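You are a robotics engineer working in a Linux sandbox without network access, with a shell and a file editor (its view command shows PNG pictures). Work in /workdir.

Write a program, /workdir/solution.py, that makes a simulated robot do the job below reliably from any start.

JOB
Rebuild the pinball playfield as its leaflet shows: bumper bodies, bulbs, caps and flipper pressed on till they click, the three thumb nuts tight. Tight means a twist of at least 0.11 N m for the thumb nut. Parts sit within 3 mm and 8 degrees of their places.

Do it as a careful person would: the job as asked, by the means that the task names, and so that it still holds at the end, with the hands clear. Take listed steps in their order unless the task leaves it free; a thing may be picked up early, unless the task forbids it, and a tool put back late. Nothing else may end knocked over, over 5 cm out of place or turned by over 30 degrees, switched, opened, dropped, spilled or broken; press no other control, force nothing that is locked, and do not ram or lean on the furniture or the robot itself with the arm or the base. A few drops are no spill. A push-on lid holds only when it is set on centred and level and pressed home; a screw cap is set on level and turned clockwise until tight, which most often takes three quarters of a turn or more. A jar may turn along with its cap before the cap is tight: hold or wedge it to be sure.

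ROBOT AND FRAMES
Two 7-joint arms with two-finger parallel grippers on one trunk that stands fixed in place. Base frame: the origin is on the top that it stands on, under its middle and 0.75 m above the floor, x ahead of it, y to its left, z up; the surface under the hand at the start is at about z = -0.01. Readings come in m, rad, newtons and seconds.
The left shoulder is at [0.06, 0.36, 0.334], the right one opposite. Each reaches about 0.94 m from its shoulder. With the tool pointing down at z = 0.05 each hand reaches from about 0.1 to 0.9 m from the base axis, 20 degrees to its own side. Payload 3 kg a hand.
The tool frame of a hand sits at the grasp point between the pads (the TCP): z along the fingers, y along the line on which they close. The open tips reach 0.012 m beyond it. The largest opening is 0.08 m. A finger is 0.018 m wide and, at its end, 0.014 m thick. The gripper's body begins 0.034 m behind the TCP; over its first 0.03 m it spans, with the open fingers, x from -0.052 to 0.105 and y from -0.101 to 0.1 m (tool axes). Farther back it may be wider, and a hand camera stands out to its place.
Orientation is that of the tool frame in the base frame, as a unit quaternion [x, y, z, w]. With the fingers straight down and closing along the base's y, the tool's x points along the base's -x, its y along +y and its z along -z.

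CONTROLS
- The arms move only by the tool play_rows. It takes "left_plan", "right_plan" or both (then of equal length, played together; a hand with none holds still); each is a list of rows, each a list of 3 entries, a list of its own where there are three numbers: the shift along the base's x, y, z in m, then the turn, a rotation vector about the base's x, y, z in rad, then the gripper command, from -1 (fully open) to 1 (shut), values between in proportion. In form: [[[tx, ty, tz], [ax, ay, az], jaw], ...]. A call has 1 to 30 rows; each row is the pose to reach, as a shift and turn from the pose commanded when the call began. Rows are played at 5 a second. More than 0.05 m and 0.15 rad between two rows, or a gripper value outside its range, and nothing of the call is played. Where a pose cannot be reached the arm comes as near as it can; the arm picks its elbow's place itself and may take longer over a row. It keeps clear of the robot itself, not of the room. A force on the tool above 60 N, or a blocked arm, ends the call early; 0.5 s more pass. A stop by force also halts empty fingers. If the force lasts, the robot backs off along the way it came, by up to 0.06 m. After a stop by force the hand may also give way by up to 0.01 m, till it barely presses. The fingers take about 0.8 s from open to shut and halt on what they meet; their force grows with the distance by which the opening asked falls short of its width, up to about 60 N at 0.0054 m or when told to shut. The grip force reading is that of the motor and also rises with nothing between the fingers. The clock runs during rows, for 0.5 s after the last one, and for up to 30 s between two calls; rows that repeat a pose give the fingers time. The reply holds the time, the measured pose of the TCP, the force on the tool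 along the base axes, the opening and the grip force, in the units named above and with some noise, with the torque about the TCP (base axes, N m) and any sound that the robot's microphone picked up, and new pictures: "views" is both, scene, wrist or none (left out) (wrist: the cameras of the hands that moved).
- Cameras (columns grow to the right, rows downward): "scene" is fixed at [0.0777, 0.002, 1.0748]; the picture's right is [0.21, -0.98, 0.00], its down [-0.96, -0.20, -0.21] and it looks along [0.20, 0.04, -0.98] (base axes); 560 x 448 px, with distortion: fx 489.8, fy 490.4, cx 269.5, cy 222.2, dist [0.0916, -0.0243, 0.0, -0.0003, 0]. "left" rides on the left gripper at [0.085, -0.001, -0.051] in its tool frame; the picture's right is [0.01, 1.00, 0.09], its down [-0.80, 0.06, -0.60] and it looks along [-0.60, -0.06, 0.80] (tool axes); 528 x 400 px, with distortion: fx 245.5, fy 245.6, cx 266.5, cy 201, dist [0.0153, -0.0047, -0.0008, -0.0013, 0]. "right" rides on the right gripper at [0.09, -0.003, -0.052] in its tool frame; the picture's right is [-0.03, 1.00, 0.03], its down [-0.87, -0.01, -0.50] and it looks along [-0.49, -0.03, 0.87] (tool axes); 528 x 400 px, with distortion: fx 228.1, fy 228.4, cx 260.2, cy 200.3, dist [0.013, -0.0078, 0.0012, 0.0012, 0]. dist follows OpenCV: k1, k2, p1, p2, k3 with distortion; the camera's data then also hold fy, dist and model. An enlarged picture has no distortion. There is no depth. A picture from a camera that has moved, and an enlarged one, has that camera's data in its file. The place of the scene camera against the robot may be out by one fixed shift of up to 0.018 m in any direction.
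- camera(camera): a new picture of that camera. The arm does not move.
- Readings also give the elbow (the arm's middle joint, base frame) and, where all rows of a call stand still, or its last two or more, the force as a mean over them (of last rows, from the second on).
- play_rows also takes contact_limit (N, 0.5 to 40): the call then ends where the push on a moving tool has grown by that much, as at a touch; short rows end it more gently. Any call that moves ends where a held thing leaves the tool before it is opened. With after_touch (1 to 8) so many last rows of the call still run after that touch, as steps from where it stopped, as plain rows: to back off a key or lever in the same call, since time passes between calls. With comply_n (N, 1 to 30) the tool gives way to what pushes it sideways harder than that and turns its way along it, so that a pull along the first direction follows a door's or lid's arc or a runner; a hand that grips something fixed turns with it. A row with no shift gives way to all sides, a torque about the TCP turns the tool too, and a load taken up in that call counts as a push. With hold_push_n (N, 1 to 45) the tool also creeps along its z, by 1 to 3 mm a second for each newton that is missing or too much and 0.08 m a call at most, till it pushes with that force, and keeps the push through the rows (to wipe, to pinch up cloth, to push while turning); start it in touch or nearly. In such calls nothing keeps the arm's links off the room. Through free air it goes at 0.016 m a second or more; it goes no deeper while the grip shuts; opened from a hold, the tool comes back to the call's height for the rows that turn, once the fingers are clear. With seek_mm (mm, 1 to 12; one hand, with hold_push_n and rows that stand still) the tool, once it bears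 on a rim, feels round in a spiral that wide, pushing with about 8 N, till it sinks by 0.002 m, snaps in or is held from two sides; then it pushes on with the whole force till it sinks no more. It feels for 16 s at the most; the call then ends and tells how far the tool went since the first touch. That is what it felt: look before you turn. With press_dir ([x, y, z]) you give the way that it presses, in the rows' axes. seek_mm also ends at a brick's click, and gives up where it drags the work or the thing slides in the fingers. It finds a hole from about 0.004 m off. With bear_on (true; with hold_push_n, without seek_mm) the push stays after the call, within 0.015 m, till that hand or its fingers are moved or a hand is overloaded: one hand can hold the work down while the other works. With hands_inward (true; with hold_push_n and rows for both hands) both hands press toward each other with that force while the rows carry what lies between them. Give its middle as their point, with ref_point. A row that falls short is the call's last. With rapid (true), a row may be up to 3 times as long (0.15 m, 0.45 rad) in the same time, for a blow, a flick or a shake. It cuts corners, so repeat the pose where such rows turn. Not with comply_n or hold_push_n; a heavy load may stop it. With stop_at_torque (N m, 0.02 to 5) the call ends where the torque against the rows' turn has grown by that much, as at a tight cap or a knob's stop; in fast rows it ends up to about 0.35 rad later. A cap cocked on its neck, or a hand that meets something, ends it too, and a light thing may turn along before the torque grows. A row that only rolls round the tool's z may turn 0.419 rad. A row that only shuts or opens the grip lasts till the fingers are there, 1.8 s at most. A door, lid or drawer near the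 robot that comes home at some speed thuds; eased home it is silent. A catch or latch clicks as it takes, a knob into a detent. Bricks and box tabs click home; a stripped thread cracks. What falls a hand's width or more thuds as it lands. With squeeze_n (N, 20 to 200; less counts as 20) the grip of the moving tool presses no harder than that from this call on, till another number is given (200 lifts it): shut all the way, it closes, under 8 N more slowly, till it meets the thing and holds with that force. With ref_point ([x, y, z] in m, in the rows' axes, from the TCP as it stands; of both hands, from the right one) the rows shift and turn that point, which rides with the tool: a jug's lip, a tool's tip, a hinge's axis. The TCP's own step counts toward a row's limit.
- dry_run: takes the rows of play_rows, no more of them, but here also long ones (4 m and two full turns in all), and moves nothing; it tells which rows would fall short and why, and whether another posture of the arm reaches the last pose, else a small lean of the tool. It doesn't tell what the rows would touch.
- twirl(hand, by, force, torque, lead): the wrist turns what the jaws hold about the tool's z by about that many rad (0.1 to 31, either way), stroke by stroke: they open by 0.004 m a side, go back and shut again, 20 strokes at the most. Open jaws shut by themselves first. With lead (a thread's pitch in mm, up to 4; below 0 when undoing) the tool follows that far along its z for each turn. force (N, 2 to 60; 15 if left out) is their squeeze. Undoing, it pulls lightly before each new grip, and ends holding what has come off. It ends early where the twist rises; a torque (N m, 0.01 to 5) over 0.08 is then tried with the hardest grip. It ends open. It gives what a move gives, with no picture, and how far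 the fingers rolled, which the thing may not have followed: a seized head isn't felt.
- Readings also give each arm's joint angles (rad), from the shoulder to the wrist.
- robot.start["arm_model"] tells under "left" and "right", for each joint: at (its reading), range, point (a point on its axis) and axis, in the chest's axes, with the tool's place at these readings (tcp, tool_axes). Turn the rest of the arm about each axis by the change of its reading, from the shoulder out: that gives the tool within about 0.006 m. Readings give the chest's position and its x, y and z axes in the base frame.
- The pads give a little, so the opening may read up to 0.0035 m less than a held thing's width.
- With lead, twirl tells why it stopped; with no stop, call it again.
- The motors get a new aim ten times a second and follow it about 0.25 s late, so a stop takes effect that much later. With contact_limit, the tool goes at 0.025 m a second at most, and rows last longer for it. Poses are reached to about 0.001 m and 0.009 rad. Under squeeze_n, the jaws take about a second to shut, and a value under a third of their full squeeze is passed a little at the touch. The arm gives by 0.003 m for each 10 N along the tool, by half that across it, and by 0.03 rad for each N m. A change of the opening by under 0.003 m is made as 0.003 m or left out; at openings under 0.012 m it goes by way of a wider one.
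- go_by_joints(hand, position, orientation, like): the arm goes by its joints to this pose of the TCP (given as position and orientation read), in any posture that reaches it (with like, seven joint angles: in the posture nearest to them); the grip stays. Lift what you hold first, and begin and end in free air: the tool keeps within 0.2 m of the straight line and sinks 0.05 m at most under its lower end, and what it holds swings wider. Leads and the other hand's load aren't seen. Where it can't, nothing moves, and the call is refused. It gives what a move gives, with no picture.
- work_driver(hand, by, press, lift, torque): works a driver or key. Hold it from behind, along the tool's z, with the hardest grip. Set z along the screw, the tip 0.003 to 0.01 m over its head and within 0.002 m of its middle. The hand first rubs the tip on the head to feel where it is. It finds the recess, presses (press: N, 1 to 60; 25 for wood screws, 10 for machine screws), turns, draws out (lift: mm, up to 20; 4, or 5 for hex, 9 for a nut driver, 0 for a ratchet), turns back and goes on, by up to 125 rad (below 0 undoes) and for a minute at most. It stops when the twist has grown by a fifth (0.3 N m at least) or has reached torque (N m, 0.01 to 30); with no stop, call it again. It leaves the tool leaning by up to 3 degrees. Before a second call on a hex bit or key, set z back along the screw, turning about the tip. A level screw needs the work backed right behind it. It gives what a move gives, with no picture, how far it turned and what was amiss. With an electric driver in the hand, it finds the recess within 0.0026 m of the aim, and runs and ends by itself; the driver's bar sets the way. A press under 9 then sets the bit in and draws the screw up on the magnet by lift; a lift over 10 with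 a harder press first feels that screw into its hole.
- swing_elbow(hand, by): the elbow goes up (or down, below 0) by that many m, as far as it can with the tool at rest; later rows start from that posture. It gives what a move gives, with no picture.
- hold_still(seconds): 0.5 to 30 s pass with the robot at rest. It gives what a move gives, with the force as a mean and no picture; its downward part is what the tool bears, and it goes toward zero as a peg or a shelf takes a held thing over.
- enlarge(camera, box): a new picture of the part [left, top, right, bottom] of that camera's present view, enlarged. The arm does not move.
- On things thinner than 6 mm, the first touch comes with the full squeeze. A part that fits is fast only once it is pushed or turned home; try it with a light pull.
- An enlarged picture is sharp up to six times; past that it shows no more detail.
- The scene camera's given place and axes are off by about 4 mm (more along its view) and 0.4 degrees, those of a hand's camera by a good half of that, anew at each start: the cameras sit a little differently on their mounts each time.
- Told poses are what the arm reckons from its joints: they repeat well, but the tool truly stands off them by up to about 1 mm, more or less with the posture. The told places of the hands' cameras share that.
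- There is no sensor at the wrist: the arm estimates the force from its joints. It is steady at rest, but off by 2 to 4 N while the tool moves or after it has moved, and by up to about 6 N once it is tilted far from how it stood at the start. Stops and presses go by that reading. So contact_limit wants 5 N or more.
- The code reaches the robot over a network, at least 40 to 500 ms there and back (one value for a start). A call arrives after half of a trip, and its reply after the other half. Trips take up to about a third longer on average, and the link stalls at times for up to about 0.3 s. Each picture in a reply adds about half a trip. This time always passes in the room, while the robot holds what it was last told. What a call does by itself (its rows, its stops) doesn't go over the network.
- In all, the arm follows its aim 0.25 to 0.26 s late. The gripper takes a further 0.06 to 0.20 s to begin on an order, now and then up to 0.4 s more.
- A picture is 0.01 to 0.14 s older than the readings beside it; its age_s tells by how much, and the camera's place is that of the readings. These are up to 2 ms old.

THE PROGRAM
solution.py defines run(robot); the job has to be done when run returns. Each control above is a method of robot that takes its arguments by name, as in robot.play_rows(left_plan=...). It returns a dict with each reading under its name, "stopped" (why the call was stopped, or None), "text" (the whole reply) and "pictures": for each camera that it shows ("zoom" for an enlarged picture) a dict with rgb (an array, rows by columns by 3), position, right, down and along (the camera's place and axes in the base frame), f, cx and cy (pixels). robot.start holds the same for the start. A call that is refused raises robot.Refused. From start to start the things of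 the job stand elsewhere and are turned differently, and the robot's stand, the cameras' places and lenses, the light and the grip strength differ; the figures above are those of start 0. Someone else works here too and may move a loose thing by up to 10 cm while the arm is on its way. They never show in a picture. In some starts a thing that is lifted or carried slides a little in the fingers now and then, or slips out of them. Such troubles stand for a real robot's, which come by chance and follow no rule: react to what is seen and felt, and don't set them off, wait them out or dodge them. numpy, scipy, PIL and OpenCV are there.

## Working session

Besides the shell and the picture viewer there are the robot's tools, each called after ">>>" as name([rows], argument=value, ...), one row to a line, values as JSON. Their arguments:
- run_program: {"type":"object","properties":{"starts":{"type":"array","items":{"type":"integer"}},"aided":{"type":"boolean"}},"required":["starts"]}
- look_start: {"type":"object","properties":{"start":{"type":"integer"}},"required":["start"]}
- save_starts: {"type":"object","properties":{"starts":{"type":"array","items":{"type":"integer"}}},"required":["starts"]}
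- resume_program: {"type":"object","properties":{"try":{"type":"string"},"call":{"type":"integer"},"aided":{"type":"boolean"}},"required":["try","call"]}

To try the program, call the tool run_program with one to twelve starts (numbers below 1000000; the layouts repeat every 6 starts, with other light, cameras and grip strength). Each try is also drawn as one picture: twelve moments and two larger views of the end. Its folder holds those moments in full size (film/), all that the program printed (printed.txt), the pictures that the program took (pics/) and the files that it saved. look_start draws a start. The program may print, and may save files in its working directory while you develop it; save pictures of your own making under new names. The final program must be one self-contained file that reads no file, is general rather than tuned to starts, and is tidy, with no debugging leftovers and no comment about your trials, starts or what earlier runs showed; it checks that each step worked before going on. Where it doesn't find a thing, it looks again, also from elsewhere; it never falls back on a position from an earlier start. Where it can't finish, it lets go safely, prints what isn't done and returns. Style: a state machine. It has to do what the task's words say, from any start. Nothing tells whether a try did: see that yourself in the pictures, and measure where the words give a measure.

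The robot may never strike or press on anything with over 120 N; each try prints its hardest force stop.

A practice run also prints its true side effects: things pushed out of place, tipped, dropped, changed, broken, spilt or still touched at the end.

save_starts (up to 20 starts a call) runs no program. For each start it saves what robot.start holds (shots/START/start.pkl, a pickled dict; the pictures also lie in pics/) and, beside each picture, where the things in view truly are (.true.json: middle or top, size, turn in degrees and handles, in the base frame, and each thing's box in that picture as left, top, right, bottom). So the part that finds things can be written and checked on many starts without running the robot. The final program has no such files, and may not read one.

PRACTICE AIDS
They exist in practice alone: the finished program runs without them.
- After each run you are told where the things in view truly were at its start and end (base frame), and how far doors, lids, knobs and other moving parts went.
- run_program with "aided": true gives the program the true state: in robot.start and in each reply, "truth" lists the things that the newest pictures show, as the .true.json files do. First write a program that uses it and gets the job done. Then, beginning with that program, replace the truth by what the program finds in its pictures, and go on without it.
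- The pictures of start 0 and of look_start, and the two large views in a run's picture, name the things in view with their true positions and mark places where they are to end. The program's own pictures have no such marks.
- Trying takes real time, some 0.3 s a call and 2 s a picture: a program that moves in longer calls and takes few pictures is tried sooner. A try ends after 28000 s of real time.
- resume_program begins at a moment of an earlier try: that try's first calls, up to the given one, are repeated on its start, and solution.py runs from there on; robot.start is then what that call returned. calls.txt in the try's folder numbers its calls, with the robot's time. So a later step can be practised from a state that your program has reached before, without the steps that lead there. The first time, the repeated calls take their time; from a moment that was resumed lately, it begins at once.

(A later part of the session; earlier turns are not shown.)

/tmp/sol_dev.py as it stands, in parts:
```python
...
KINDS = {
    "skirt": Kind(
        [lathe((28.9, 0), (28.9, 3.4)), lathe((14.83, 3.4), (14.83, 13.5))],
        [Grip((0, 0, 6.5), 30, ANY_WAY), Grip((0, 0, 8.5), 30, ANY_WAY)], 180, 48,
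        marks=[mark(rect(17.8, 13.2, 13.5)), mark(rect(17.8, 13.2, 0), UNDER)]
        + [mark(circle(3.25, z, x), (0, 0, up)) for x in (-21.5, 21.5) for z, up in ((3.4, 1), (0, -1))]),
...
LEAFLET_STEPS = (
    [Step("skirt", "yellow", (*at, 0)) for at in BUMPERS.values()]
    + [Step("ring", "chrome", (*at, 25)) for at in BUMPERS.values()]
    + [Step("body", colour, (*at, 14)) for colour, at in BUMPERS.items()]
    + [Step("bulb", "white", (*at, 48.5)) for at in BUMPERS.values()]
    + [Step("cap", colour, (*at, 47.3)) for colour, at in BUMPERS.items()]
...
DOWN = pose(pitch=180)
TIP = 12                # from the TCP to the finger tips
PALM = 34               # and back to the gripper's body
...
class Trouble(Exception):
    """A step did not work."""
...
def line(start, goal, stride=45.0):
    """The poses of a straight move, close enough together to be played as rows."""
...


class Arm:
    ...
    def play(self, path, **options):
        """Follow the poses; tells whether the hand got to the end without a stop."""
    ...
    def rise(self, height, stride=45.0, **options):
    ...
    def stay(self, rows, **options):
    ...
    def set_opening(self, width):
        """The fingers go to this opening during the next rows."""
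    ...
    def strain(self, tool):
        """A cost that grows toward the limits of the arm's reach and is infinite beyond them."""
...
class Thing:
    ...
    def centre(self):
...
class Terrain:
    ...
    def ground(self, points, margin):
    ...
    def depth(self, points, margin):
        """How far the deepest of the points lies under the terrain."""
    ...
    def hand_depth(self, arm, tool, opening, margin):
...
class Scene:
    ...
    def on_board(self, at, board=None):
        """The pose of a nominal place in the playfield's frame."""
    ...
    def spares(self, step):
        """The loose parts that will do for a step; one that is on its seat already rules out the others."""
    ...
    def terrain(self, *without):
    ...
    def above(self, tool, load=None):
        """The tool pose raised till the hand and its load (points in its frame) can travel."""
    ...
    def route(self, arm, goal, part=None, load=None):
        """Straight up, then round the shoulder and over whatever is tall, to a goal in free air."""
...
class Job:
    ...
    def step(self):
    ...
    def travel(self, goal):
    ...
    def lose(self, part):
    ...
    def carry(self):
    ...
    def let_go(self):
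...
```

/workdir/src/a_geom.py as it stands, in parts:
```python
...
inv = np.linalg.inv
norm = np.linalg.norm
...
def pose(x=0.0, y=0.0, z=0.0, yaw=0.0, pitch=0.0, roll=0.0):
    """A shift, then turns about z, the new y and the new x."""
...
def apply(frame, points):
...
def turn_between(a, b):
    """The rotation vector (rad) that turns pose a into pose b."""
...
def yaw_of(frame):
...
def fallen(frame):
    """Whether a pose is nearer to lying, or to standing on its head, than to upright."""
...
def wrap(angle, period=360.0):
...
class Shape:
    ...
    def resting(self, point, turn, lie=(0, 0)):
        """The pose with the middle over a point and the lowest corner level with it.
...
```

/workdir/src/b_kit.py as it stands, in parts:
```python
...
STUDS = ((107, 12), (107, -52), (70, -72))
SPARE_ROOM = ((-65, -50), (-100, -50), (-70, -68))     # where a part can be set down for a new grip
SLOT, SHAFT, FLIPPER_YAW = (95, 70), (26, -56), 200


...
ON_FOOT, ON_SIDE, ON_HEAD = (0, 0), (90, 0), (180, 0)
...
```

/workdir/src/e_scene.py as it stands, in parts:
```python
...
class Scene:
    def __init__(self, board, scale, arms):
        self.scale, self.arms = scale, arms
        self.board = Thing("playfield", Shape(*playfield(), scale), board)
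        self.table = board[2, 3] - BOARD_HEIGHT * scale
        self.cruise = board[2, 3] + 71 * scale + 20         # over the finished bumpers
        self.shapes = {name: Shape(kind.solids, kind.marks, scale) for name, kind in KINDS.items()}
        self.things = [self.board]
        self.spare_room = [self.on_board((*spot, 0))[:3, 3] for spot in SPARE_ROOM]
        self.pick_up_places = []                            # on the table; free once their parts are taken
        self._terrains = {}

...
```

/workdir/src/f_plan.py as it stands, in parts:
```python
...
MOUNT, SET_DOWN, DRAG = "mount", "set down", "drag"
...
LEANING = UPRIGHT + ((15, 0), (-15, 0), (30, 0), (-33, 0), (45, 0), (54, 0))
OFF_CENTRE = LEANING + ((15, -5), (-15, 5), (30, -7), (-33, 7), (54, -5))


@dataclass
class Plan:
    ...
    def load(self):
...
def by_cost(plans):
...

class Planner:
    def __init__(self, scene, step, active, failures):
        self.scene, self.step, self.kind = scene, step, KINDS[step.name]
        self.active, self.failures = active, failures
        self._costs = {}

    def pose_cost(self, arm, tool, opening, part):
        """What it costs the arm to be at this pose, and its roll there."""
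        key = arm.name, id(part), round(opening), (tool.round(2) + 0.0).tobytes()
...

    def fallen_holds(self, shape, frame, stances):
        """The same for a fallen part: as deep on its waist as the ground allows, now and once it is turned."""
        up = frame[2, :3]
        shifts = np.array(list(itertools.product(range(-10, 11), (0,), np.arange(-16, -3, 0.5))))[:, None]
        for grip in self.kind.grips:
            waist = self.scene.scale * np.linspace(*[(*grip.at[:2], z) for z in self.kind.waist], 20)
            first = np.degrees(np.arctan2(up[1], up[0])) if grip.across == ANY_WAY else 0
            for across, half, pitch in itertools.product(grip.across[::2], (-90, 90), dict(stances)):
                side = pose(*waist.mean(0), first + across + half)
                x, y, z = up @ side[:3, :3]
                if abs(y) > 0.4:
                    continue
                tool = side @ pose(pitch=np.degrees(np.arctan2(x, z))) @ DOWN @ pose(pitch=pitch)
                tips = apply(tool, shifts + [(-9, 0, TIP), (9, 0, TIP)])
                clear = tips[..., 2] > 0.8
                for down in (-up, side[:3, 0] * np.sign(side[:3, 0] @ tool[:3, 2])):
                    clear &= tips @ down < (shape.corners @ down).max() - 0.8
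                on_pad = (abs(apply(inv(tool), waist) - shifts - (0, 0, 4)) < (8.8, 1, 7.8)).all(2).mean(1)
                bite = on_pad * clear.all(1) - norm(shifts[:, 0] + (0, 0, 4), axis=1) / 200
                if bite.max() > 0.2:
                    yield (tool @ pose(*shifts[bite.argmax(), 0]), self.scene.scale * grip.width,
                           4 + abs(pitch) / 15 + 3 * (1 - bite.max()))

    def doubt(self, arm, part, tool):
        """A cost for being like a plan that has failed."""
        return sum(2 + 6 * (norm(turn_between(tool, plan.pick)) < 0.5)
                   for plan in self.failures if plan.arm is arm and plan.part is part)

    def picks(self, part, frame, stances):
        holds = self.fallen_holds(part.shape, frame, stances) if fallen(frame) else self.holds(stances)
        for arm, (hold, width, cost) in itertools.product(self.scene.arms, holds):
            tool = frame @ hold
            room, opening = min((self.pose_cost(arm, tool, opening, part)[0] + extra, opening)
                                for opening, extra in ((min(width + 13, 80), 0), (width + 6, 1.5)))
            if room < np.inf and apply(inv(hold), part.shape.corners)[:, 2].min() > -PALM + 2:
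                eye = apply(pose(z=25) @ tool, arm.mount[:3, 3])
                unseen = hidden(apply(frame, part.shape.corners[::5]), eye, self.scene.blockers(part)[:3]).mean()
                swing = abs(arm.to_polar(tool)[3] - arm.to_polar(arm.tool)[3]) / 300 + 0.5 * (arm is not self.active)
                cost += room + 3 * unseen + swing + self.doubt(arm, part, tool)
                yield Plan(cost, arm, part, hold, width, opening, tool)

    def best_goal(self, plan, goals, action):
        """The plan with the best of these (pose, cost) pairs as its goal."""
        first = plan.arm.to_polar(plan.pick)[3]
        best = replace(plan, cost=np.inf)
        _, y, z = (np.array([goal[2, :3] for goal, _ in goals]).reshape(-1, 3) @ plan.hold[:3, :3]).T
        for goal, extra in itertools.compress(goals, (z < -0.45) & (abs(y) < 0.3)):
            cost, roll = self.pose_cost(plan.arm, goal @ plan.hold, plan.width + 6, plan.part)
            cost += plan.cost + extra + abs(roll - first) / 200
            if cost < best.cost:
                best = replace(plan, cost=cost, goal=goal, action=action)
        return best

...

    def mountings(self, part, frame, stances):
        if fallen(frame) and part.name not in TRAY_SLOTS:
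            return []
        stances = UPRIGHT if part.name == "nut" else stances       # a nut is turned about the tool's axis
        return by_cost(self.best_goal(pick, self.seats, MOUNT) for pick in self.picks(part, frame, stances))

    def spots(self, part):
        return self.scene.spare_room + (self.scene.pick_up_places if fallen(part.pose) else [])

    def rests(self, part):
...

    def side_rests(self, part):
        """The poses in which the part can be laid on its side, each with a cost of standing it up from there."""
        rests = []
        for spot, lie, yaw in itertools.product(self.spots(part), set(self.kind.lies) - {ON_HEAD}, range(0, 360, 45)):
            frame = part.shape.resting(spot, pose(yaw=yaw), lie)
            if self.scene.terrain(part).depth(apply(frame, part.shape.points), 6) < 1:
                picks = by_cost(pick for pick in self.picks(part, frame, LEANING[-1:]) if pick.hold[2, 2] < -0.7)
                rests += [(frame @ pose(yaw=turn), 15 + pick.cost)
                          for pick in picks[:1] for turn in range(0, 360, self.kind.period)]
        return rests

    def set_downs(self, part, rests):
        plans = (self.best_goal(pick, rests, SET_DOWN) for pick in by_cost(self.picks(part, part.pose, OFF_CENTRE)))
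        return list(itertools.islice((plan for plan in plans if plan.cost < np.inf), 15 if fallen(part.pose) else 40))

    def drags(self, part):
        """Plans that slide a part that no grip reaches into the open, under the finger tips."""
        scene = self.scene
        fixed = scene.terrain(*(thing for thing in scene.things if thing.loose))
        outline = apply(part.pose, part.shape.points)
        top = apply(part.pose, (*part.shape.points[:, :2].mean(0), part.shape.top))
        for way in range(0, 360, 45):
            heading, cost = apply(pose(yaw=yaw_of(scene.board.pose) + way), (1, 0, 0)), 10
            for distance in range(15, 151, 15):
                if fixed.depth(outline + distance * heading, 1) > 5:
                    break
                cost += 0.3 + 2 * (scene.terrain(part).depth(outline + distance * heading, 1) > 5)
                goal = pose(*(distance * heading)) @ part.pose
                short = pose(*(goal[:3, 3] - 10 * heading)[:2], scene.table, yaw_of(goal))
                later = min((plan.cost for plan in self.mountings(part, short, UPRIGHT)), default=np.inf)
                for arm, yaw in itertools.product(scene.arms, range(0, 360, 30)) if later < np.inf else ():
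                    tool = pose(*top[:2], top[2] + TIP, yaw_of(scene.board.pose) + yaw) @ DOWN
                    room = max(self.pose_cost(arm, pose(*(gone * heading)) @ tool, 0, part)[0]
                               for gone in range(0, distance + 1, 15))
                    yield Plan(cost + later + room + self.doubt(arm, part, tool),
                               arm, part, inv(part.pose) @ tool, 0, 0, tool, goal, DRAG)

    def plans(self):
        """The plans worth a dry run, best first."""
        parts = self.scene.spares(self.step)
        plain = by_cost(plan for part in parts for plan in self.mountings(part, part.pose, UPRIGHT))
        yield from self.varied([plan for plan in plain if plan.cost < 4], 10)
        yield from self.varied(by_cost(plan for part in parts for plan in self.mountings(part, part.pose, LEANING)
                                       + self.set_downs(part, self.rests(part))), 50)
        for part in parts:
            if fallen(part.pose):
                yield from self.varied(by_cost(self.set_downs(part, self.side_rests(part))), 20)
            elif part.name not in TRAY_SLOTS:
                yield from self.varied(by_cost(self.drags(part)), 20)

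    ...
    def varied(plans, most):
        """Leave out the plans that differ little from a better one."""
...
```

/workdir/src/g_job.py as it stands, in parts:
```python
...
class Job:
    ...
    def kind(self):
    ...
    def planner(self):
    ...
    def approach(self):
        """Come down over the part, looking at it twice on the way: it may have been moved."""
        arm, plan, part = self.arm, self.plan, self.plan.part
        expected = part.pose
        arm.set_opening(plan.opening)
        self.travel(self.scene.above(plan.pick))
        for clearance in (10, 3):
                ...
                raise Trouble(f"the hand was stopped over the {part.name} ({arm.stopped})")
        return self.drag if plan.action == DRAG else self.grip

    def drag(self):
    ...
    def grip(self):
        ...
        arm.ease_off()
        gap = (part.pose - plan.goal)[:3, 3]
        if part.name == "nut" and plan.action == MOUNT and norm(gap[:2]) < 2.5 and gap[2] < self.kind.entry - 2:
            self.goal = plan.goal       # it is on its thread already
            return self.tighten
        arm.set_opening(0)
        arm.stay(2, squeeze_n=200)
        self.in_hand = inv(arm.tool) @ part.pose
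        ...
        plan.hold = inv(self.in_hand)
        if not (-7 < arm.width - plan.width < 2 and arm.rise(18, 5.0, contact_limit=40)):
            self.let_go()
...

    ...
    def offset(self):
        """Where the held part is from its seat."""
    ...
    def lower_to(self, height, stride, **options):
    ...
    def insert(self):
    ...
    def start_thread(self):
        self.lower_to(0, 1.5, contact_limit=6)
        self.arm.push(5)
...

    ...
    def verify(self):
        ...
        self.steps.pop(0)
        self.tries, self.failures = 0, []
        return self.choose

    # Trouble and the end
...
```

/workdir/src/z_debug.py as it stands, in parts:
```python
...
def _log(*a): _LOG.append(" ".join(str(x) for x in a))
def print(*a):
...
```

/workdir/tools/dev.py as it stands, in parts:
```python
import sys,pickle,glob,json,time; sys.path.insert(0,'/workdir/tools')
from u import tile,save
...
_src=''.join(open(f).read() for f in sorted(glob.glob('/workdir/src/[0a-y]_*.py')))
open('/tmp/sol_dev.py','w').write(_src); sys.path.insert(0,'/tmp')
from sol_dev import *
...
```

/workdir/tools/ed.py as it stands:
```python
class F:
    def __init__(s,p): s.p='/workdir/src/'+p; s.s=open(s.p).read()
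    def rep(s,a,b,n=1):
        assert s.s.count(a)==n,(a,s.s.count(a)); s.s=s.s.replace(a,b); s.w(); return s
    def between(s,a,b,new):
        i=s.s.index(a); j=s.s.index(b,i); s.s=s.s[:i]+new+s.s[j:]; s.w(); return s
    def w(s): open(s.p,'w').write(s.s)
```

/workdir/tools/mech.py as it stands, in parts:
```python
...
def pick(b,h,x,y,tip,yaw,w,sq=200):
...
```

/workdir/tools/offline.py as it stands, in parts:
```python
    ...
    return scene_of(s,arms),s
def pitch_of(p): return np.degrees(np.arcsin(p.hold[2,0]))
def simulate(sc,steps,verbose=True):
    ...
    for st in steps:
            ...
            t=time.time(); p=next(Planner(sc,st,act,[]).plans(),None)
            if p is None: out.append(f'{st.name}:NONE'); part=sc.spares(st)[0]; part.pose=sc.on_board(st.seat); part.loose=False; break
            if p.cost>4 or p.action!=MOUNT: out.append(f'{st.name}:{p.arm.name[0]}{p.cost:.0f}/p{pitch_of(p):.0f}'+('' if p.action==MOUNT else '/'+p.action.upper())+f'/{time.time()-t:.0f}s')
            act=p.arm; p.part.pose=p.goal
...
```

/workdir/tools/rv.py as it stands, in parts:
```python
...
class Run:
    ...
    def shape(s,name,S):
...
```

```bash
cd /workdir/tools && cat > /tmp/e4.py <<'E'
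import sys; sys.path.insert(0,'/workdir/tools')
from ed import F
j=F('g_job.py')
j.between("        gap = (part.pose - plan.goal)[:3, 3]\n","        arm.set_opening(0)\n","")
j.rep('''        if not (-7 < arm.width''','''        if part.name == "nut" and plan.action == MOUNT and self.planner().is_seated(part, self.kind.entry + 1):
            self.goal = plan.goal
            return self.start_thread
        if not (-7 < arm.width''')
j.rep('''        return self.drag if plan.action == DRAG else self.grip
''','''        if part.name != "nut" and plan.action == MOUNT and self.planner().is_seated(part, 2.5):
            self.goal = plan.goal
            return self.press if self.kind.clicks else self.verify
        return self.drag if plan.action == DRAG else self.grip
''')
j.rep("self.lower_to(0, 1.5, contact_limit=6)","self.arm.rise(-self.offset()[2], 1.5, contact_limit=6)")
j.rep("        self.tries, self.failures = 0, []\n","        self.tries, self.failures = 0, []\n        self.sounds.clear()\n")
F('f_plan.py').rep('''    def mountings(self''','''    def is_seated(self, part, height):
        """Whether the part is on its seat already, or at most that high over it."""
        return any(norm(turn_between(part.pose, seat)) < 0.14 and norm((part.pose - seat)[:2, 3]) < 2.5
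                   and abs((part.pose - seat)[2, 3]) < height for seat, _ in self.seats)

    def mountings(self''')
E
python3 /tmp/e4.py; cat > fall.py <<'E'
from offline import *
k=int(sys.argv[1]); g=np.random.default_rng(int(sys.argv[2])); names=sys.argv[3:] 
run={0:18,1:25,2:20,3:21,4:28,5:17}[k]
sc,s=load(f'018_{run}'); seen=set()
for st in LEAFLET_STEPS:
    if not sc.spares(st): continue
    part=sc.spares(st)[0]; c0=part.centre.copy()
    for lie in KINDS[st.name].lies if st.name not in seen and (not names or st.name in names) else ():
        ter=sc.terrain(part)
        while True:
            xy=c0[:2]+g.normal(0,45,2); z=ter.ground(xy[None],1)[0]
            T=part.shape.resting((*xy,z),pose(yaw=g.uniform(0,360)),lie)
            if ter.depth(apply(T,part.shape.points),1)<.1 and min(abs(z-sc.table-sc.scale*np.array([0,18,40,56])))<.5 and xy[0]>130: break
        part.pose=T; part.loose=True
        print(k,st.name,lie,six(inv(sc.board.pose)@T)[:3].round(),*simulate(sc,[st]) if not sc.__dict__.update(spares=lambda step,part=part:[part]) else (),flush=True)
        del sc.spares
    seen.add(st.name); part.pose=sc.on_board(st.seat); part.loose=False
E
(python3 fall.py 0 0 > /tmp/f0.txt 2>&1 & python3 fall.py 3 1 > /tmp/f1.txt 2>&1; wait); cat /tmp/f0.txt /tmp/f1.txt
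```

```text
0 ring (63, 90) [223. 125.  39.] ring:r6/p63/0s
0 ring (180, 0) [235. 143.  24.] ring:NONE
0 body (72.6, 0) [-126.   11.   14.] body:r12/p-58/SET DOWN/1s
0 body (180, 0) [-129.   17.   37.] body:NONE
<sys>:0: UserWarning: Gimbal lock detected. Setting third angle to zero since it is not possible to uniquely determine all angles.
0 bulb (90, 0) [139.  85. -33.] bulb:NONE
0 cap (90, 0) [-165.  188.  -11.] cap:r15/p57/SET DOWN/2s
0 cap (180, 0) [-169.  160.  -16.] cap:l44/p33/SET DOWN/2s cap:r17/p-36/SET DOWN/1s
0 target (90, 90) [254. 116.  20.] target:r16/p-45/0s
0 target (90, 0) [244. 146.  29.] target:l8/p57/0s
0 target (180, 0) [301.  11.  -8.] target:NONE
0 flipper (90, 117) [ 168. -187.  -27.] flipper:NONE
0 flipper (90, 283) [ 235. -142.  -27.] flipper:NONE
0 flipper (180, 0) [ 175. -134.  -18.] flipper:NONE
0 post (90, 0) [-154.  -91.  -30.] post:NONE
0 post (180, 0) [ -79. -249.  -13.] post:NONE
0 nut (90, 0) [ 150. -104.  -30.] nut:NONE
0 nut (180, 0) [  41. -123.  -26.] nut:NONE
3 ring (63, 90) [188. 139.  40.] ring:r5/p63/0s
3 ring (180, 0) [189. 111.  24.] ring:NONE
3 body (72.6, 0) [-207.   49.  -25.] body:NONE
3 body (180, 0) [-197.   22.   -1.] body:NONE
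<sys>:0: UserWarning: Gimbal lock detected. Setting third angle to zero since it is not possible to uniquely determine all angles.
3 bulb (90, 0) [208.  33. -33.] bulb:NONE
3 cap (90, 0) [-235.  128.  -12.] cap:r14/p57/SET DOWN/1s
3 cap (180, 0) [-185.  118.  -17.] cap:NONE
3 target (90, 90) [300.  79. -17.] target:l35/p75/SET DOWN/1s target:l24/p-36/0s
3 target (90, 0) [306.  62.  -8.] target:l32/p90/SET DOWN/1s target:r10/p-36/0s
3 target (180, 0) [277.  39.  -9.] target:NONE
3 flipper (90, 117) [382.  -8. -28.] flipper:NONE
3 flipper (90, 283) [288. -25. -28.] flipper:NONE
3 flipper (180, 0) [316. -18. -18.] flipper:NONE
3 post (90, 0) [-102. -159.  -31.] post:r36/p-75/SET DOWN/2s post:r15/p57/SET DOWN/2s
3 post (180, 0) [-105. -218.  -14.] post:NONE
3 nut (90, 0) [ 261. -139.  -31.] nut:r17/p-45/SET DOWN/2s
3 nut (180, 0) [ 177. -123.  -26.] nut:NONE
```

```bash
cd /workdir/tools && cat > /tmp/e5.py <<'E'
import sys; sys.path.insert(0,'/workdir/tools')
from ed import F
F('b_kit.py').rep("# where a part can be set down for a new grip\n","# where a part can be set down for a new grip\nEDGE_ROOM = ((-117, -60), (-90, -82), (-55, -82))       # and where a leaning hand can hang over the edge\n")
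F('e_scene.py').rep("        self.spare_room = [self.on_board((*spot, 0))[:3, 3] for spot in SPARE_ROOM]\n","")
p=F('f_plan.py')
p.rep("        return self.scene.spare_room + (self.scene.pick_up_places if fallen(part.pose) else [])\n",
'''        spare, edge = ([self.scene.on_board((*spot, 0))[:3, 3] for spot in room] for room in (SPARE_ROOM, EDGE_ROOM))
        return spare + edge + self.scene.pick_up_places if fallen(part.pose) else spare
''')
p.rep("(54, -5))\n","(54, -5))\nTURNING = tuple((pitch, 0) for pitch in (0, 18, -18, 34, -34, 44, 50, 60, -48))\n")
p.rep("(z < -0.45)","(z < -0.25)")
p.rep("self.picks(part, frame, LEANING[-1:]) if pick.hold[2, 2] < -0.7)","self.picks(part, frame, TURNING[3:5]) if pick.hold[2, 2] < -0.5)")
p.rep('''        plans = (self.best_goal(pick, rests, SET_DOWN) for pick in by_cost(self.picks(part, part.pose, OFF_CENTRE)))
''','''        picks = by_cost(self.picks(part, part.pose, TURNING if fallen(part.pose) else OFF_CENTRE))
        plans = (self.best_goal(pick, rests, SET_DOWN) for pick in picks)
''')
p.rep(", 15 if fallen(part.pose) else 40))",", 40))")
E
python3 /tmp/e5.py; python3 - <<'E'
s=open('/workdir/tools/offline.py').read()
s=s.replace("def pitch_of(p): return np.degrees(np.arcsin(p.hold[2,0]))","def pitch_of(p): return '%.0f>%.0f'%tuple(np.degrees(np.arcsin([p.pick[2,0],(p.goal@p.hold)[2,0]])))").replace("{pitch_of(p):.0f}","{pitch_of(p)}").replace("out.append(f'{st.name}:NONE');","part=sc.spares(st)[0]; out.append(f'{st.name}:NONE'+str(sorted({round(np.degrees(np.arcsin(q.pick[2,0]))) for q in Planner(sc,st,act,[]).picks(part,part.pose,TURNING)})));")
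open('/workdir/tools/offline.py','w').write("import warnings; warnings.simplefilter('ignore')\n"+s)
E
(python3 fall.py 0 0 > /tmp/f0.txt 2>&1 & python3 fall.py 3 1 > /tmp/f1.txt 2>&1; wait); cat /tmp/f0.txt /tmp/f1.txt
```

```text
0 ring (63, 90) [223. 125.  39.] ring:r6/p-0>63/0s
0 ring (180, 0) [235. 143.  24.] ring:NONE[]
0 body (72.6, 0) [-126.   11.   14.] body:r11/p-0>73/SET DOWN/2s
0 body (180, 0) [-129.   17.   37.] body:r35/p50>-57/SET DOWN/3s body:r10/p-0>73/SET DOWN/1s
0 bulb (90, 0) [139.  85. -33.] bulb:NONE[]
0 cap (90, 0) [-165.  188.  -11.] cap:r15/p-34>56/SET DOWN/2s
0 cap (180, 0) [-169.  160.  -16.] cap:r31/p-18>67/SET DOWN/3s cap:r27/p-0>-0/SET DOWN/4s cap:r13/p44>-46/SET DOWN/1s
0 target (90, 90) [254. 116.  20.] target:r16/p45>-45/0s
0 target (90, 0) [244. 146.  29.] target:l8/p-33>57/0s
0 target (180, 0) [301.  11.  -8.] target:NONE[-18, 0, 18, 34]
0 flipper (90, 117) [ 168. -187.  -27.] flipper:NONE[]
0 flipper (90, 283) [ 235. -142.  -27.] flipper:NONE[]
0 flipper (180, 0) [ 175. -134.  -18.] flipper:NONE[-18, 0, 18, 34, 44, 50]
0 post (90, 0) [-154.  -91.  -30.] post:NONE[]
0 post (180, 0) [ -79. -249.  -13.] post:NONE[-18, 0, 18, 34, 44, 50]
0 nut (90, 0) [ 150. -104.  -30.] nut:NONE[]
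0 nut (180, 0) [  41. -123.  -26.] nut:NONE[-18, 18, 34]
3 ring (63, 90) [188. 139.  40.] ring:r5/p-0>63/0s
3 ring (180, 0) [189. 111.  24.] ring:NONE[]
3 body (72.6, 0) [-207.   49.  -25.] body:NONE[]
3 body (180, 0) [-197.   22.   -1.] body:NONE[-18, 0, 18]
3 bulb (90, 0) [208.  33. -33.] bulb:NONE[]
3 cap (90, 0) [-235.  128.  -12.] cap:r14/p-34>56/SET DOWN/2s
3 cap (180, 0) [-185.  118.  -17.] cap:l38/p-18>67/SET DOWN/3s cap:l22/p44>-46/SET DOWN/2s
3 target (90, 90) [300.  79. -17.] target:l34/p-18>-18/SET DOWN/3s target:l29/p-0>-0/SET DOWN/3s target:l28/p-0>-0/SET DOWN/3s target:l28/p-0>-0/SET DOWN/3s target:l28/p-0>-0/SET DOWN/3s
3 target (90, 0) [306.  62.  -8.] target:l29/p-0>-0/SET DOWN/3s target:l27/p-0>-0/SET DOWN/3s target:r19/p45>-45/0s
3 target (180, 0) [277.  39.  -9.] target:NONE[]
3 flipper (90, 117) [382.  -8. -28.] flipper:NONE[]
3 flipper (90, 283) [288. -25. -28.] flipper:NONE[]
3 flipper (180, 0) [316. -18. -18.] flipper:NONE[-18, 0, 18, 34, 44, 50]
3 post (90, 0) [-102. -159.  -31.] post:r30/p-0>-0/SET DOWN/3s post:r14/p-18>72/SET DOWN/2s
3 post (180, 0) [-105. -218.  -14.] post:NONE[-18, 0, 18, 34, 44, 50]
3 nut (90, 0) [ 261. -139.  -31.] nut:r17/p44>-46/SET DOWN/3s
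3 nut (180, 0) [ 177. -123.  -26.] nut:NONE[-18, 0, 18, 34]
```

```bash
cd /workdir/tools && cat > /tmp/e6.py <<'E'
import sys; sys.path.insert(0,'/workdir/tools')
from ed import F
F('b_kit.py').rep("((-117, -60), (-90, -82), (-55, -82))","((-120, -60), (-90, -85), (-55, -85))")
p=F('f_plan.py')
p.between("    def fallen_holds","    def doubt",'''    def fallen_holds(self, shape, frame):
        """The same for a fallen part: as deep on its waist as the ground allows, now or also once it is turned."""
        up = frame[2, :3]
        shifts = np.array(list(itertools.product(range(-10, 11), (0,), np.arange(-16, -3, 0.5))))[:, None]
        for grip in self.kind.grips:
            waist = self.scene.scale * np.linspace(*[(*grip.at[:2], z) for z in self.kind.waist], 20)
            ways, level = grip.across[::3], np.degrees(np.arctan2(up[1], up[0])) + 90
            if up[2] > -0.9:
                ways = [level] if min(abs(wrap(across - level, 180)) for across in grip.across) < 10 else []
            for across, half, pitch in itertools.product(ways, (-90, 90), TURNING_PITCHES):
                side = pose(*waist.mean(0), across + half)
                tool = side @ pose(pitch=np.degrees(np.arctan2(up @ side[:3, 0], up[2]))) @ DOWN @ pose(pitch=pitch)
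                tips = apply(tool, shifts + [(-9, 0, TIP), (9, 0, TIP)])
                on_pad = (abs(apply(inv(tool), waist) - shifts - (0, 0, 4)) < (8.8, 1, 7.8)).all(2).mean(1)
                now, on_side = ((tips @ down).max(1) < (shape.corners @ down).max() - 0.8
                                for down in (-up, side[:3, 0] * np.sign(side[:3, 0] @ tool[:3, 2])))
                later = (on_side,) if up[2] < -0.9 else (True, tips[..., 2].min(1) > 0.8)
                bites = [on_pad * (now & clear) - norm(shifts[:, 0] + (0, 0, 4), axis=1) / 200 for clear in later]
                for i in {bite.argmax() for bite in bites if bite.max() > 0.2}:
                    yield tool @ pose(*shifts[i, 0]), self.scene.scale * grip.width, 7 - 3 * on_pad[i] + steep(pitch)

''')
p.rep("self.fallen_holds(part.shape, frame, stances)","self.fallen_holds(part.shape, frame)")
p.rep("TURNING = tuple((pitch, 0) for pitch in (0, 18, -18, 34, -34, 44, 50, 60, -48))\n","TURNING_PITCHES = (0, 18, -18, 34, -34, 44, 50, -48, 60)       # on a part that has fallen over\n")
p.rep('''class Planner:''','''def steep(pitch):
    return (pitch / 30) ** 2


class Planner:''')
p.rep('''            if room < np.inf and apply(inv(hold), part.shape.corners)[:, 2].min() > -PALM + 2:
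''','''            x, _, z = apply(inv(hold), part.shape.points).T
            if room < np.inf and not ((abs(x) < 30) & (z < 2 - PALM)).any():
''')
p.rep('''            cost += plan.cost + extra + abs(roll - first) / 200
''','''            cost += plan.cost + extra + abs(roll - first) / 200
            if fallen(plan.part.pose):
                cost += steep(np.degrees(np.arcsin(goal[2, :3] @ plan.hold[:3, 0])))
''')
p.between("    def side_rests","    def drags",'''    def side_rests(self, part):
        """The poses in which the part can be laid on its side, each with a cost of going on from there."""
        upright, rests = self.rests(part), []
        lies = [lie for lie in self.kind.lies if lie != ON_HEAD]
        for spot, lie, yaw in itertools.product(self.spots(part), lies, range(0, 360, 90)):
            frame = part.shape.resting(spot, pose(yaw=yaw_of(self.scene.board.pose) + yaw), lie)
            if self.scene.terrain(part).depth(apply(frame, part.shape.points), 6) < 1:
                for plan in self.onward(part, frame, upright)[:1]:
                    rests += [(frame @ pose(yaw=turn), 10 + plan.cost) for turn in range(0, 360, self.kind.period)]
        return rests

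    def set_downs(self, part, frame, rests):
        plans = (self.best_goal(pick, rests, SET_DOWN) for pick in by_cost(self.picks(part, frame, OFF_CENTRE)))
        return list(itertools.islice((plan for plan in plans if plan.cost < np.inf), 40))

    def onward(self, part, frame, rests):
        """The plans that take the part from this pose to its seat or to one of the rests."""
        return by_cost(self.mountings(part, frame, LEANING) + self.set_downs(part, frame, rests))

''')
p.between('''        yield from self.varied(by_cost(plan for part in parts for plan in self.mountings(part, part.pose, LEANING)''',"            elif part.name not",'''        harder = by_cost(plan for part in parts for plan in self.onward(part, part.pose, self.rests(part)))
        yield from self.varied(harder, 50)
        for part in parts:
            if fallen(part.pose):
                yield from self.varied(by_cost(self.set_downs(part, part.pose, self.side_rests(part))), 20)
''')
E
python3 /tmp/e6.py; sed -i 's/part.pose,TURNING)/part.pose,LEANING)/' offline.py
(python3 fall.py 0 0 > /tmp/f0.txt 2>&1 & python3 fall.py 3 1 > /tmp/f1.txt 2>&1; wait); cat /tmp/f0.txt /tmp/f1.txt
```

```text
0 ring (63, 90) [223. 125.  39.] ring:l7/p34>-29/0s
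0 ring (180, 0) [235. 143.  24.] ring:NONE[44]
0 body (72.6, 0) [-126.   11.   14.] body:r14/p-34>39/SET DOWN/2s
0 body (180, 0) [-129.   17.   37.] body:r41/p50>-57/SET DOWN/6s body:r14/p18>-55/SET DOWN/2s
0 bulb (90, 0) [139.  85. -33.] bulb:NONE[]
0 cap (90, 0) [-165.  188.  -11.] cap:r18/p44>-46/SET DOWN/4s
0 cap (180, 0) [-169.  160.  -16.] cap:NONE[-18, 18]
0 target (90, 90) [254. 116.  20.] target:r15/p-48>42/0s
0 target (90, 0) [244. 146.  29.] target:l11/p-34>56/0s
0 target (180, 0) [301.  11.  -8.] target:NONE[-18, 0, 18, 34]
0 flipper (90, 117) [ 168. -187.  -27.] flipper:l34/p-0>-0/SET DOWN/10s flipper:r18/p-48>42/SET DOWN/2s
0 flipper (90, 283) [ 235. -142.  -27.] flipper:l34/p-0>-0/SET DOWN/9s flipper:l19/p44>-46/SET DOWN/1s
0 flipper (180, 0) [ 175. -134.  -18.] flipper:NONE[-18, 0, 18, 34, 44, 50]
0 post (90, 0) [-154.  -91.  -30.] post:NONE[]
0 post (180, 0) [ -79. -249.  -13.] post:NONE[-18, 0, 18, 34, 44, 50]
0 nut (90, 0) [ 150. -104.  -30.] nut:NONE[]
0 nut (180, 0) [  41. -123.  -26.] nut:NONE[-18, 18, 34]
3 ring (63, 90) [188. 139.  40.] ring:r7/p-34>29/0s
3 ring (180, 0) [189. 111.  24.] ring:l39/p60>-57/SET DOWN/7s ring:l7/p34>-29/0s
3 body (72.6, 0) [-207.   49.  -25.] body:NONE[]
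3 body (180, 0) [-197.   22.   -1.] body:NONE[-18, 0, 18]
3 bulb (90, 0) [208.  33. -33.] bulb:NONE[]
3 cap (90, 0) [-235.  128.  -12.] cap:r17/p-34>56/SET DOWN/3s
3 cap (180, 0) [-185.  118.  -17.] cap:r52/p34>-53/SET DOWN/11s cap:l17/p44>-46/SET DOWN/2s
3 target (90, 90) [300.  79. -17.] target:l35/p-18>-18/SET DOWN/7s target:r14/p-48>42/0s
3 target (90, 0) [306.  62.  -8.] target:l28/p-0>-0/SET DOWN/7s target:r11/p50>-40/0s
3 target (180, 0) [277.  39.  -9.] target:NONE[]
3 flipper (90, 117) [382.  -8. -28.] flipper:l32/p50>-40/SET DOWN/1s flipper:l4/p-0>-0/1s
3 flipper (90, 283) [288. -25. -28.] flipper:NONE[]
3 flipper (180, 0) [316. -18. -18.] flipper:NONE[-18, 0, 18, 34, 44, 50]
3 post (90, 0) [-102. -159.  -31.] post:r36/p-0>-0/SET DOWN/8s post:l16/p44>-46/SET DOWN/2s
3 post (180, 0) [-105. -218.  -14.] post:NONE[-18, 0, 18, 34, 44, 50]
3 nut (90, 0) [ 261. -139.  -31.] nut:r18/p44>-46/SET DOWN/5s
3 nut (180, 0) [ 177. -123.  -26.] nut:NONE[-18, 0, 18, 34, 44, 50]
```

```bash
cd /workdir/tools && cat > /tmp/e7.py <<'E'
import sys; sys.path.insert(0,'/workdir/tools')
from ed import F
p=F('f_plan.py')
p.between("                now, on_side = ","                for i in {",'''                now, on_side = ((shape.corners @ down).max() - (tips @ down).max(1)
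                                for down in (-up, side[:3, 0] * np.sign(side[:3, 0] @ tool[:3, 2])))
                later = on_side if up[2] < -0.9 else tips[..., 2].min(1)
                bites = [on_pad * (now > a) * (later > b) - norm(shifts[:, 0] + (0, 0, 4), axis=1) / 200
                         for a, b in ((0.8, -20), (0.8, 0.8), (9, 0.8), (0.8, 6))]
''')
p.rep("as deep on its waist as the ground allows, now or also once it is turned.","on its waist, with the finger tips off the ground now and once it is turned.")
E
python3 /tmp/e7.py
(python3 fall.py 0 0 flipper post nut bulb > /tmp/f0.txt 2>&1 & (for s in 1 2 3 4 5 6 7 8; do python3 fall.py $((s%6)) $s bulb; done) > /tmp/f1.txt 2>&1; wait); cat /tmp/f0.txt /tmp/f1.txt
```

```text
0 bulb (90, 0) [192.  75. -15.] bulb:l49/p18>18/SET DOWN/5s bulb:r28/p60>-30/SET DOWN/1s
0 flipper (90, 117) [ 247. -116.  -27.] flipper:l23/p-34>56/SET DOWN/2s flipper:r5/p-0>-0/1s
0 flipper (90, 283) [ 214. -169.  -27.] flipper:l32/p18>18/SET DOWN/17s flipper:r17/p44>-46/SET DOWN/2s
0 flipper (180, 0) [ 200. -220.  -18.] flipper:NONE[-34, -18, 0, 18, 34, 44, 50]
0 post (90, 0) [ -52. -193.  -30.] post:r34/p-0>-0/SET DOWN/8s post:r16/p44>-46/SET DOWN/3s
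0 post (180, 0) [-130. -134.  -13.] post:NONE[-18, 0, 18, 34, 44]
0 nut (90, 0) [156. -84. -30.] nut:NONE[]
0 nut (180, 0) [ 147. -184.  -26.] nut:NONE[-18, 0, 18, 34, 44, 50]
Traceback (most recent call last):
  File "/workdir/tools/fall.py", line 4, in <module>
    sc,s=load(f'018_{run}'); seen=set()
         ~~~~^^^^^^^^^^^^^^
  File "/workdir/tools/offline.py", line 7, in load
    R=Run(run.replace('_','_start')); s=R.snaps[min(R.snaps) if n is None else n]; r=FakeRobot(s['start']); arms=[Arm(r,'left',[]),Arm(r,'right',[])]
                                                                                                                  ^^^
NameError: name 'Arm' is not defined
2 bulb (90, 0) [211.  71. -17.] bulb:r22/p-18>72/0s
3 bulb (90, 0) [187. 113.  21.] bulb:NONE[-48, -34, -18, 0, 18, 34, 44, 50]
4 bulb (90, 0) [182.  42. -34.] bulb:NONE[]
5 bulb (90, 0) [125.  77.   6.] bulb:l13/p18>-72/1s
0 bulb (90, 0) [102. 105. -33.] bulb:NONE[]
1 bulb (90, 0) [180.  66. -15.] bulb:r40/p18>18/SET DOWN/6s bulb:r23/p60>-30/SET DOWN/1s
2 bulb (90, 0) [278.  28. -36.] bulb:NONE[]
```

```bash
cd /workdir/tools && sed -i "s|^open('/tmp/sol_dev.py','w').write(_src); |import os\nopen(f'/tmp/sol_dev{os.getpid()}.py','w').write(_src); os.replace(f'/tmp/sol_dev{os.getpid()}.py','/tmp/sol_dev.py'); |" dev.py && cat > /tmp/t3.py <<'E'
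import sys; sys.path.insert(0,'/workdir/tools')
from offline import *
sc,s=load('018_18')
for st in LEAFLET_STEPS[:12]:
    for p in sc.spares(st)[:1]: p.pose=sc.on_board(st.seat); p.loose=False
st=LEAFLET_STEPS[12]; part=sc.spares(st)[0]; part.pose=part.shape.resting((400,300,sc.table),pose(),ON_HEAD)
P=Planner(sc,st,sc.arms[0],[]); R=P.side_rests(part); print(len(R)//24)
for T,c in R[::24]: print(apply(inv(sc.board.pose),apply(T,part.shape.centre)).round(),(inv(sc.board.pose)@T)[:2,2].round(),round(c))
pk=by_cost(P.picks(part,part.pose,LEANING)); print(len(pk))
from collections import Counter
C=Counter()
for q in pk:
    for T,c in R:
        t=T@q.hold
        if t[2,2]<-.25 and abs(t[2,1])<.1:
            C[round(np.degrees(np.arcsin(q.pick[2,0]))),round(np.degrees(np.arcsin(t[2,0]))),q.arm.strain(t)<99,round(max(0,sc.terrain(part).hand_depth(q.arm,t,22,1))) ]+=1
print(sorted(k for k in C if k[3]<8))
E
python3 /tmp/t3.py
```

```text
28
[-62. -48.   8.] [-0. -1.] 31
[-96. -48.   8.] [-1.  0.] 27
[-96. -48.   8.] [-0. -1.] 27
[-67. -65.   8.] [-0. -1.] 26
[-115.  -57.    8.] [-1.  0.] 28
[-115.  -57.    8.] [-0. -1.] 28
[-86. -81.   8.] [-1.  0.] 26
[-86. -81.   8.] [-0. -1.] 28
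[-53. -81.   8.] [-0. -1.] 29
[ 203. -123.  -30.] [-1.  0.] 33
[ 203. -123.  -30.] [-0. -1.] 29
[ 203. -123.  -30.] [ 1. -0.] 31
[ 203. -123.  -30.] [0. 1.] 37
[ -82. -150.  -30.] [-1.  0.] 41
[ -82. -150.  -30.] [-0. -1.] 29
[ -82. -150.  -30.] [ 1. -0.] 36
[-197.  -47.  -30.] [-1.  0.] 34
[-197.  -47.  -30.] [-0. -1.] 37
[-309. -111.  -30.] [-1.  0.] 32
[-309. -111.  -30.] [ 1. -0.] 28
[-309. -111.  -30.] [0. 1.] 26
[-156.   49.  -30.] [-1.  0.] 30
[-256.   34.  -30.] [-1.  0.] 28
[-256.   34.  -30.] [-0. -1.] 30
[-256.   34.  -30.] [ 1. -0.] 28
[-256.   34.  -30.] [0. 1.] 26
[-296.  222.  -30.] [-1.  0.] 27
[-296.  222.  -30.] [-0. -1.] 29
127
[]
```

```bash
cd /workdir/tools && cat >> /tmp/t3.py <<'E'
best={}
for a,b,c,d in C: best[a,b]=min(best.get((a,b),99),d)
print(best)
arm=sc.arms[0]; ter=sc.terrain(part)
for pit in (-30,-34,-37,-40,-46,44,50,54,56,60):
    t=pose(500,420,sc.table+15)@DOWN@pose(pitch=pit); print(pit,round(np.degrees(np.arcsin(t[2,0]))),round(float(ter.depth(apply(t,arm.body_points),1))+1.5,1),end='; ')
E
sed -i '/^for T,c in R\[::24\]/d' /tmp/t3.py; python3 /tmp/t3.py
```

```text
28
127
[]
{(18, -72): 66, (-18, 72): 19, (34, -56): 40, (44, -46): 23, (50, -40): 12}
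-30 -30 -4.5; -34 -34 2.8; -37 -37 8.1; -40 -40 13.4; -46 -46 23.8; 44 44 -9.0; 50 50 -1.9; 54 54 2.7; 56 56 5.0; 60 60 9.5; 
```

```bash
cd /workdir/tools && cat > /tmp/e8.py <<'E'
import sys; sys.path.insert(0,'/workdir/tools')
from ed import F
p=F('f_plan.py')
p.between("                for plan in self.onward(part, frame, upright)[:1]:","        return rests\n\n    def set_downs",'''                cost = min((plan.cost for plan in self.onward(part, frame, upright)), default=50 if on_head else None)
                rests += [(frame @ pose(yaw=turn), 10 + cost) for turn in range(0, 360, self.kind.period) if cost]
''')
p.rep("        upright, rests = self.rests(part), []\n","        upright, on_head, rests = self.rests(part), part.pose[2, 2] < -0.9, []\n")
E
python3 /tmp/e8.py
(python3 fall.py 0 0 flipper post nut target > /tmp/f0.txt 2>&1 & python3 fall.py 4 4 flipper post nut body > /tmp/f1.txt 2>&1; wait); cat /tmp/f0.txt /tmp/f1.txt
cat > /tmp/hook_drop.py <<'E'
def _HOOK(job):
    g = np.random.default_rng(int(abs(job.left.mount[0, 3]) * 1e4) + SEED); done = set(); carry = job.carry
    def dropper():
        arm, plan = job.arm, job.plan
        if len(job.steps) in done or job.step.name not in NAMES: return carry()
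        done.add(len(job.steps))
        top = job.scene.above(arm.tool, plan.load); job.travel(top)
        path = job.scene.route(arm, job.scene.above(plan.goal @ plan.hold, plan.load), plan.part, plan.load)[1:int(g.integers(3, 5))]
        path = [p @ pose(pitch=min(i + 1, 3) * 5) for i, p in enumerate(path)]
        path = [arm.tool] * int(g.integers(0, 3)) + [f for a, b in zip([arm.tool] + path, path) for f in line(a, b, 48.0)]
        arm.set_opening(min(80, plan.width + 14))
        arm.play(path); arm.stay(3)
        _log("DROP", job.step.name); plan.part.pose = arm.tool @ job.in_hand; job.in_hand = None; job.lose(plan.part)
        raise Trouble(f"dropped {job.step.name}")
    job.carry = dropper
    finish = job.finish
    def skip():
        if len(job.steps) <= 1: return finish()
        print("SKIP", job.step)
        if job.in_hand is not None:
            job.arm.rise(job.scene.table - job.arm.tool[2, 3], 5.0, contact_limit=7); job.let_go()
        at, name = job.step.seat[:2], job.step.name
        job.steps = [s for s in job.steps if s.seat[:2] != at and not (name == "post" and s.name in ("shield", "nut"))]; job.tries = 0; job.failures = []; job.lost = []
        return job.choose
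    job.finish = skip
E
(echo 'SEED=0; NAMES=list(KINDS)'; cat /tmp/hook_drop.py) > /tmp/h.py; cd /workdir; python3 tools/build.py hook=/tmp/h.py
```

```text
0 target (90, 90) [300.  80. -16.] target:l20/p50>-40/0s
0 target (90, 0) [326.  80.  -8.] target:l12/p-34>56/0s
0 target (180, 0) [252. 121.  45.] target:l34/p-48>42/SET DOWN/12s target:l12/p-34>56/0s
0 flipper (90, 117) [ 251. -166.  -27.] flipper:l26/p50>-40/SET DOWN/2s flipper:l4/p-0>-0/1s
0 flipper (90, 283) [ 230. -209.  -27.] flipper:r16/p44>-46/SET DOWN/2s
0 flipper (180, 0) [ 228. -135.  -18.] flipper:r73/p44>-46/SET DOWN/20s flipper:r32/p18>18/SET DOWN/18s flipper:r16/p44>-46/SET DOWN/2s
0 post (90, 0) [-132. -122.  -30.] post:r21/p-18>72/SET DOWN/2s
0 post (180, 0) [-55. -87.  25.] post:r43/p60>-30/SET DOWN/10s post:l16/p44>-46/SET DOWN/2s
0 nut (90, 0) [ 153. -188.  -30.] nut:r22/p-18>72/SET DOWN/4s
0 nut (180, 0) [ 136. -189.  -26.] nut:r80/p-18>72/SET DOWN/20s nut:r35/p-0>-0/SET DOWN/19s nut:r17/p44>-46/SET DOWN/4s
4 body (72.6, 0) [-171.   28.  -26.] body:NONE[]
4 body (180, 0) [-188.   11.   -1.] body:NONE[-18, 0, 18, 34, 44]
4 flipper (90, 117) [ 275. -114.  -28.] flipper:r18/p50>-40/SET DOWN/2s flipper:r4/p-0>-0/1s
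4 flipper (90, 283) [264. -91. -28.] flipper:l33/p18>18/SET DOWN/17s flipper:r17/p50>-40/SET DOWN/2s
4 flipper (180, 0) [377. -28. -19.] flipper:NONE[-34, -18, 0, 18, 34, 44, 50]
4 post (90, 0) [   3. -243.  -32.] post:r24/p-18>72/SET DOWN/1s
4 post (180, 0) [  31. -157.  -14.] post:r75/p-18>67/SET DOWN/9s post:l31/p18>18/SET DOWN/7s post:r16/p44>-46/SET DOWN/2s
4 nut (90, 0) [  75. -209.  -31.] nut:l41/p18>18/SET DOWN/17s nut:r17/p44>-46/SET DOWN/5s
4 nut (180, 0) [ 106. -185.  -27.] nut:NONE[-18, 0, 18, 34]
1942 lines
```

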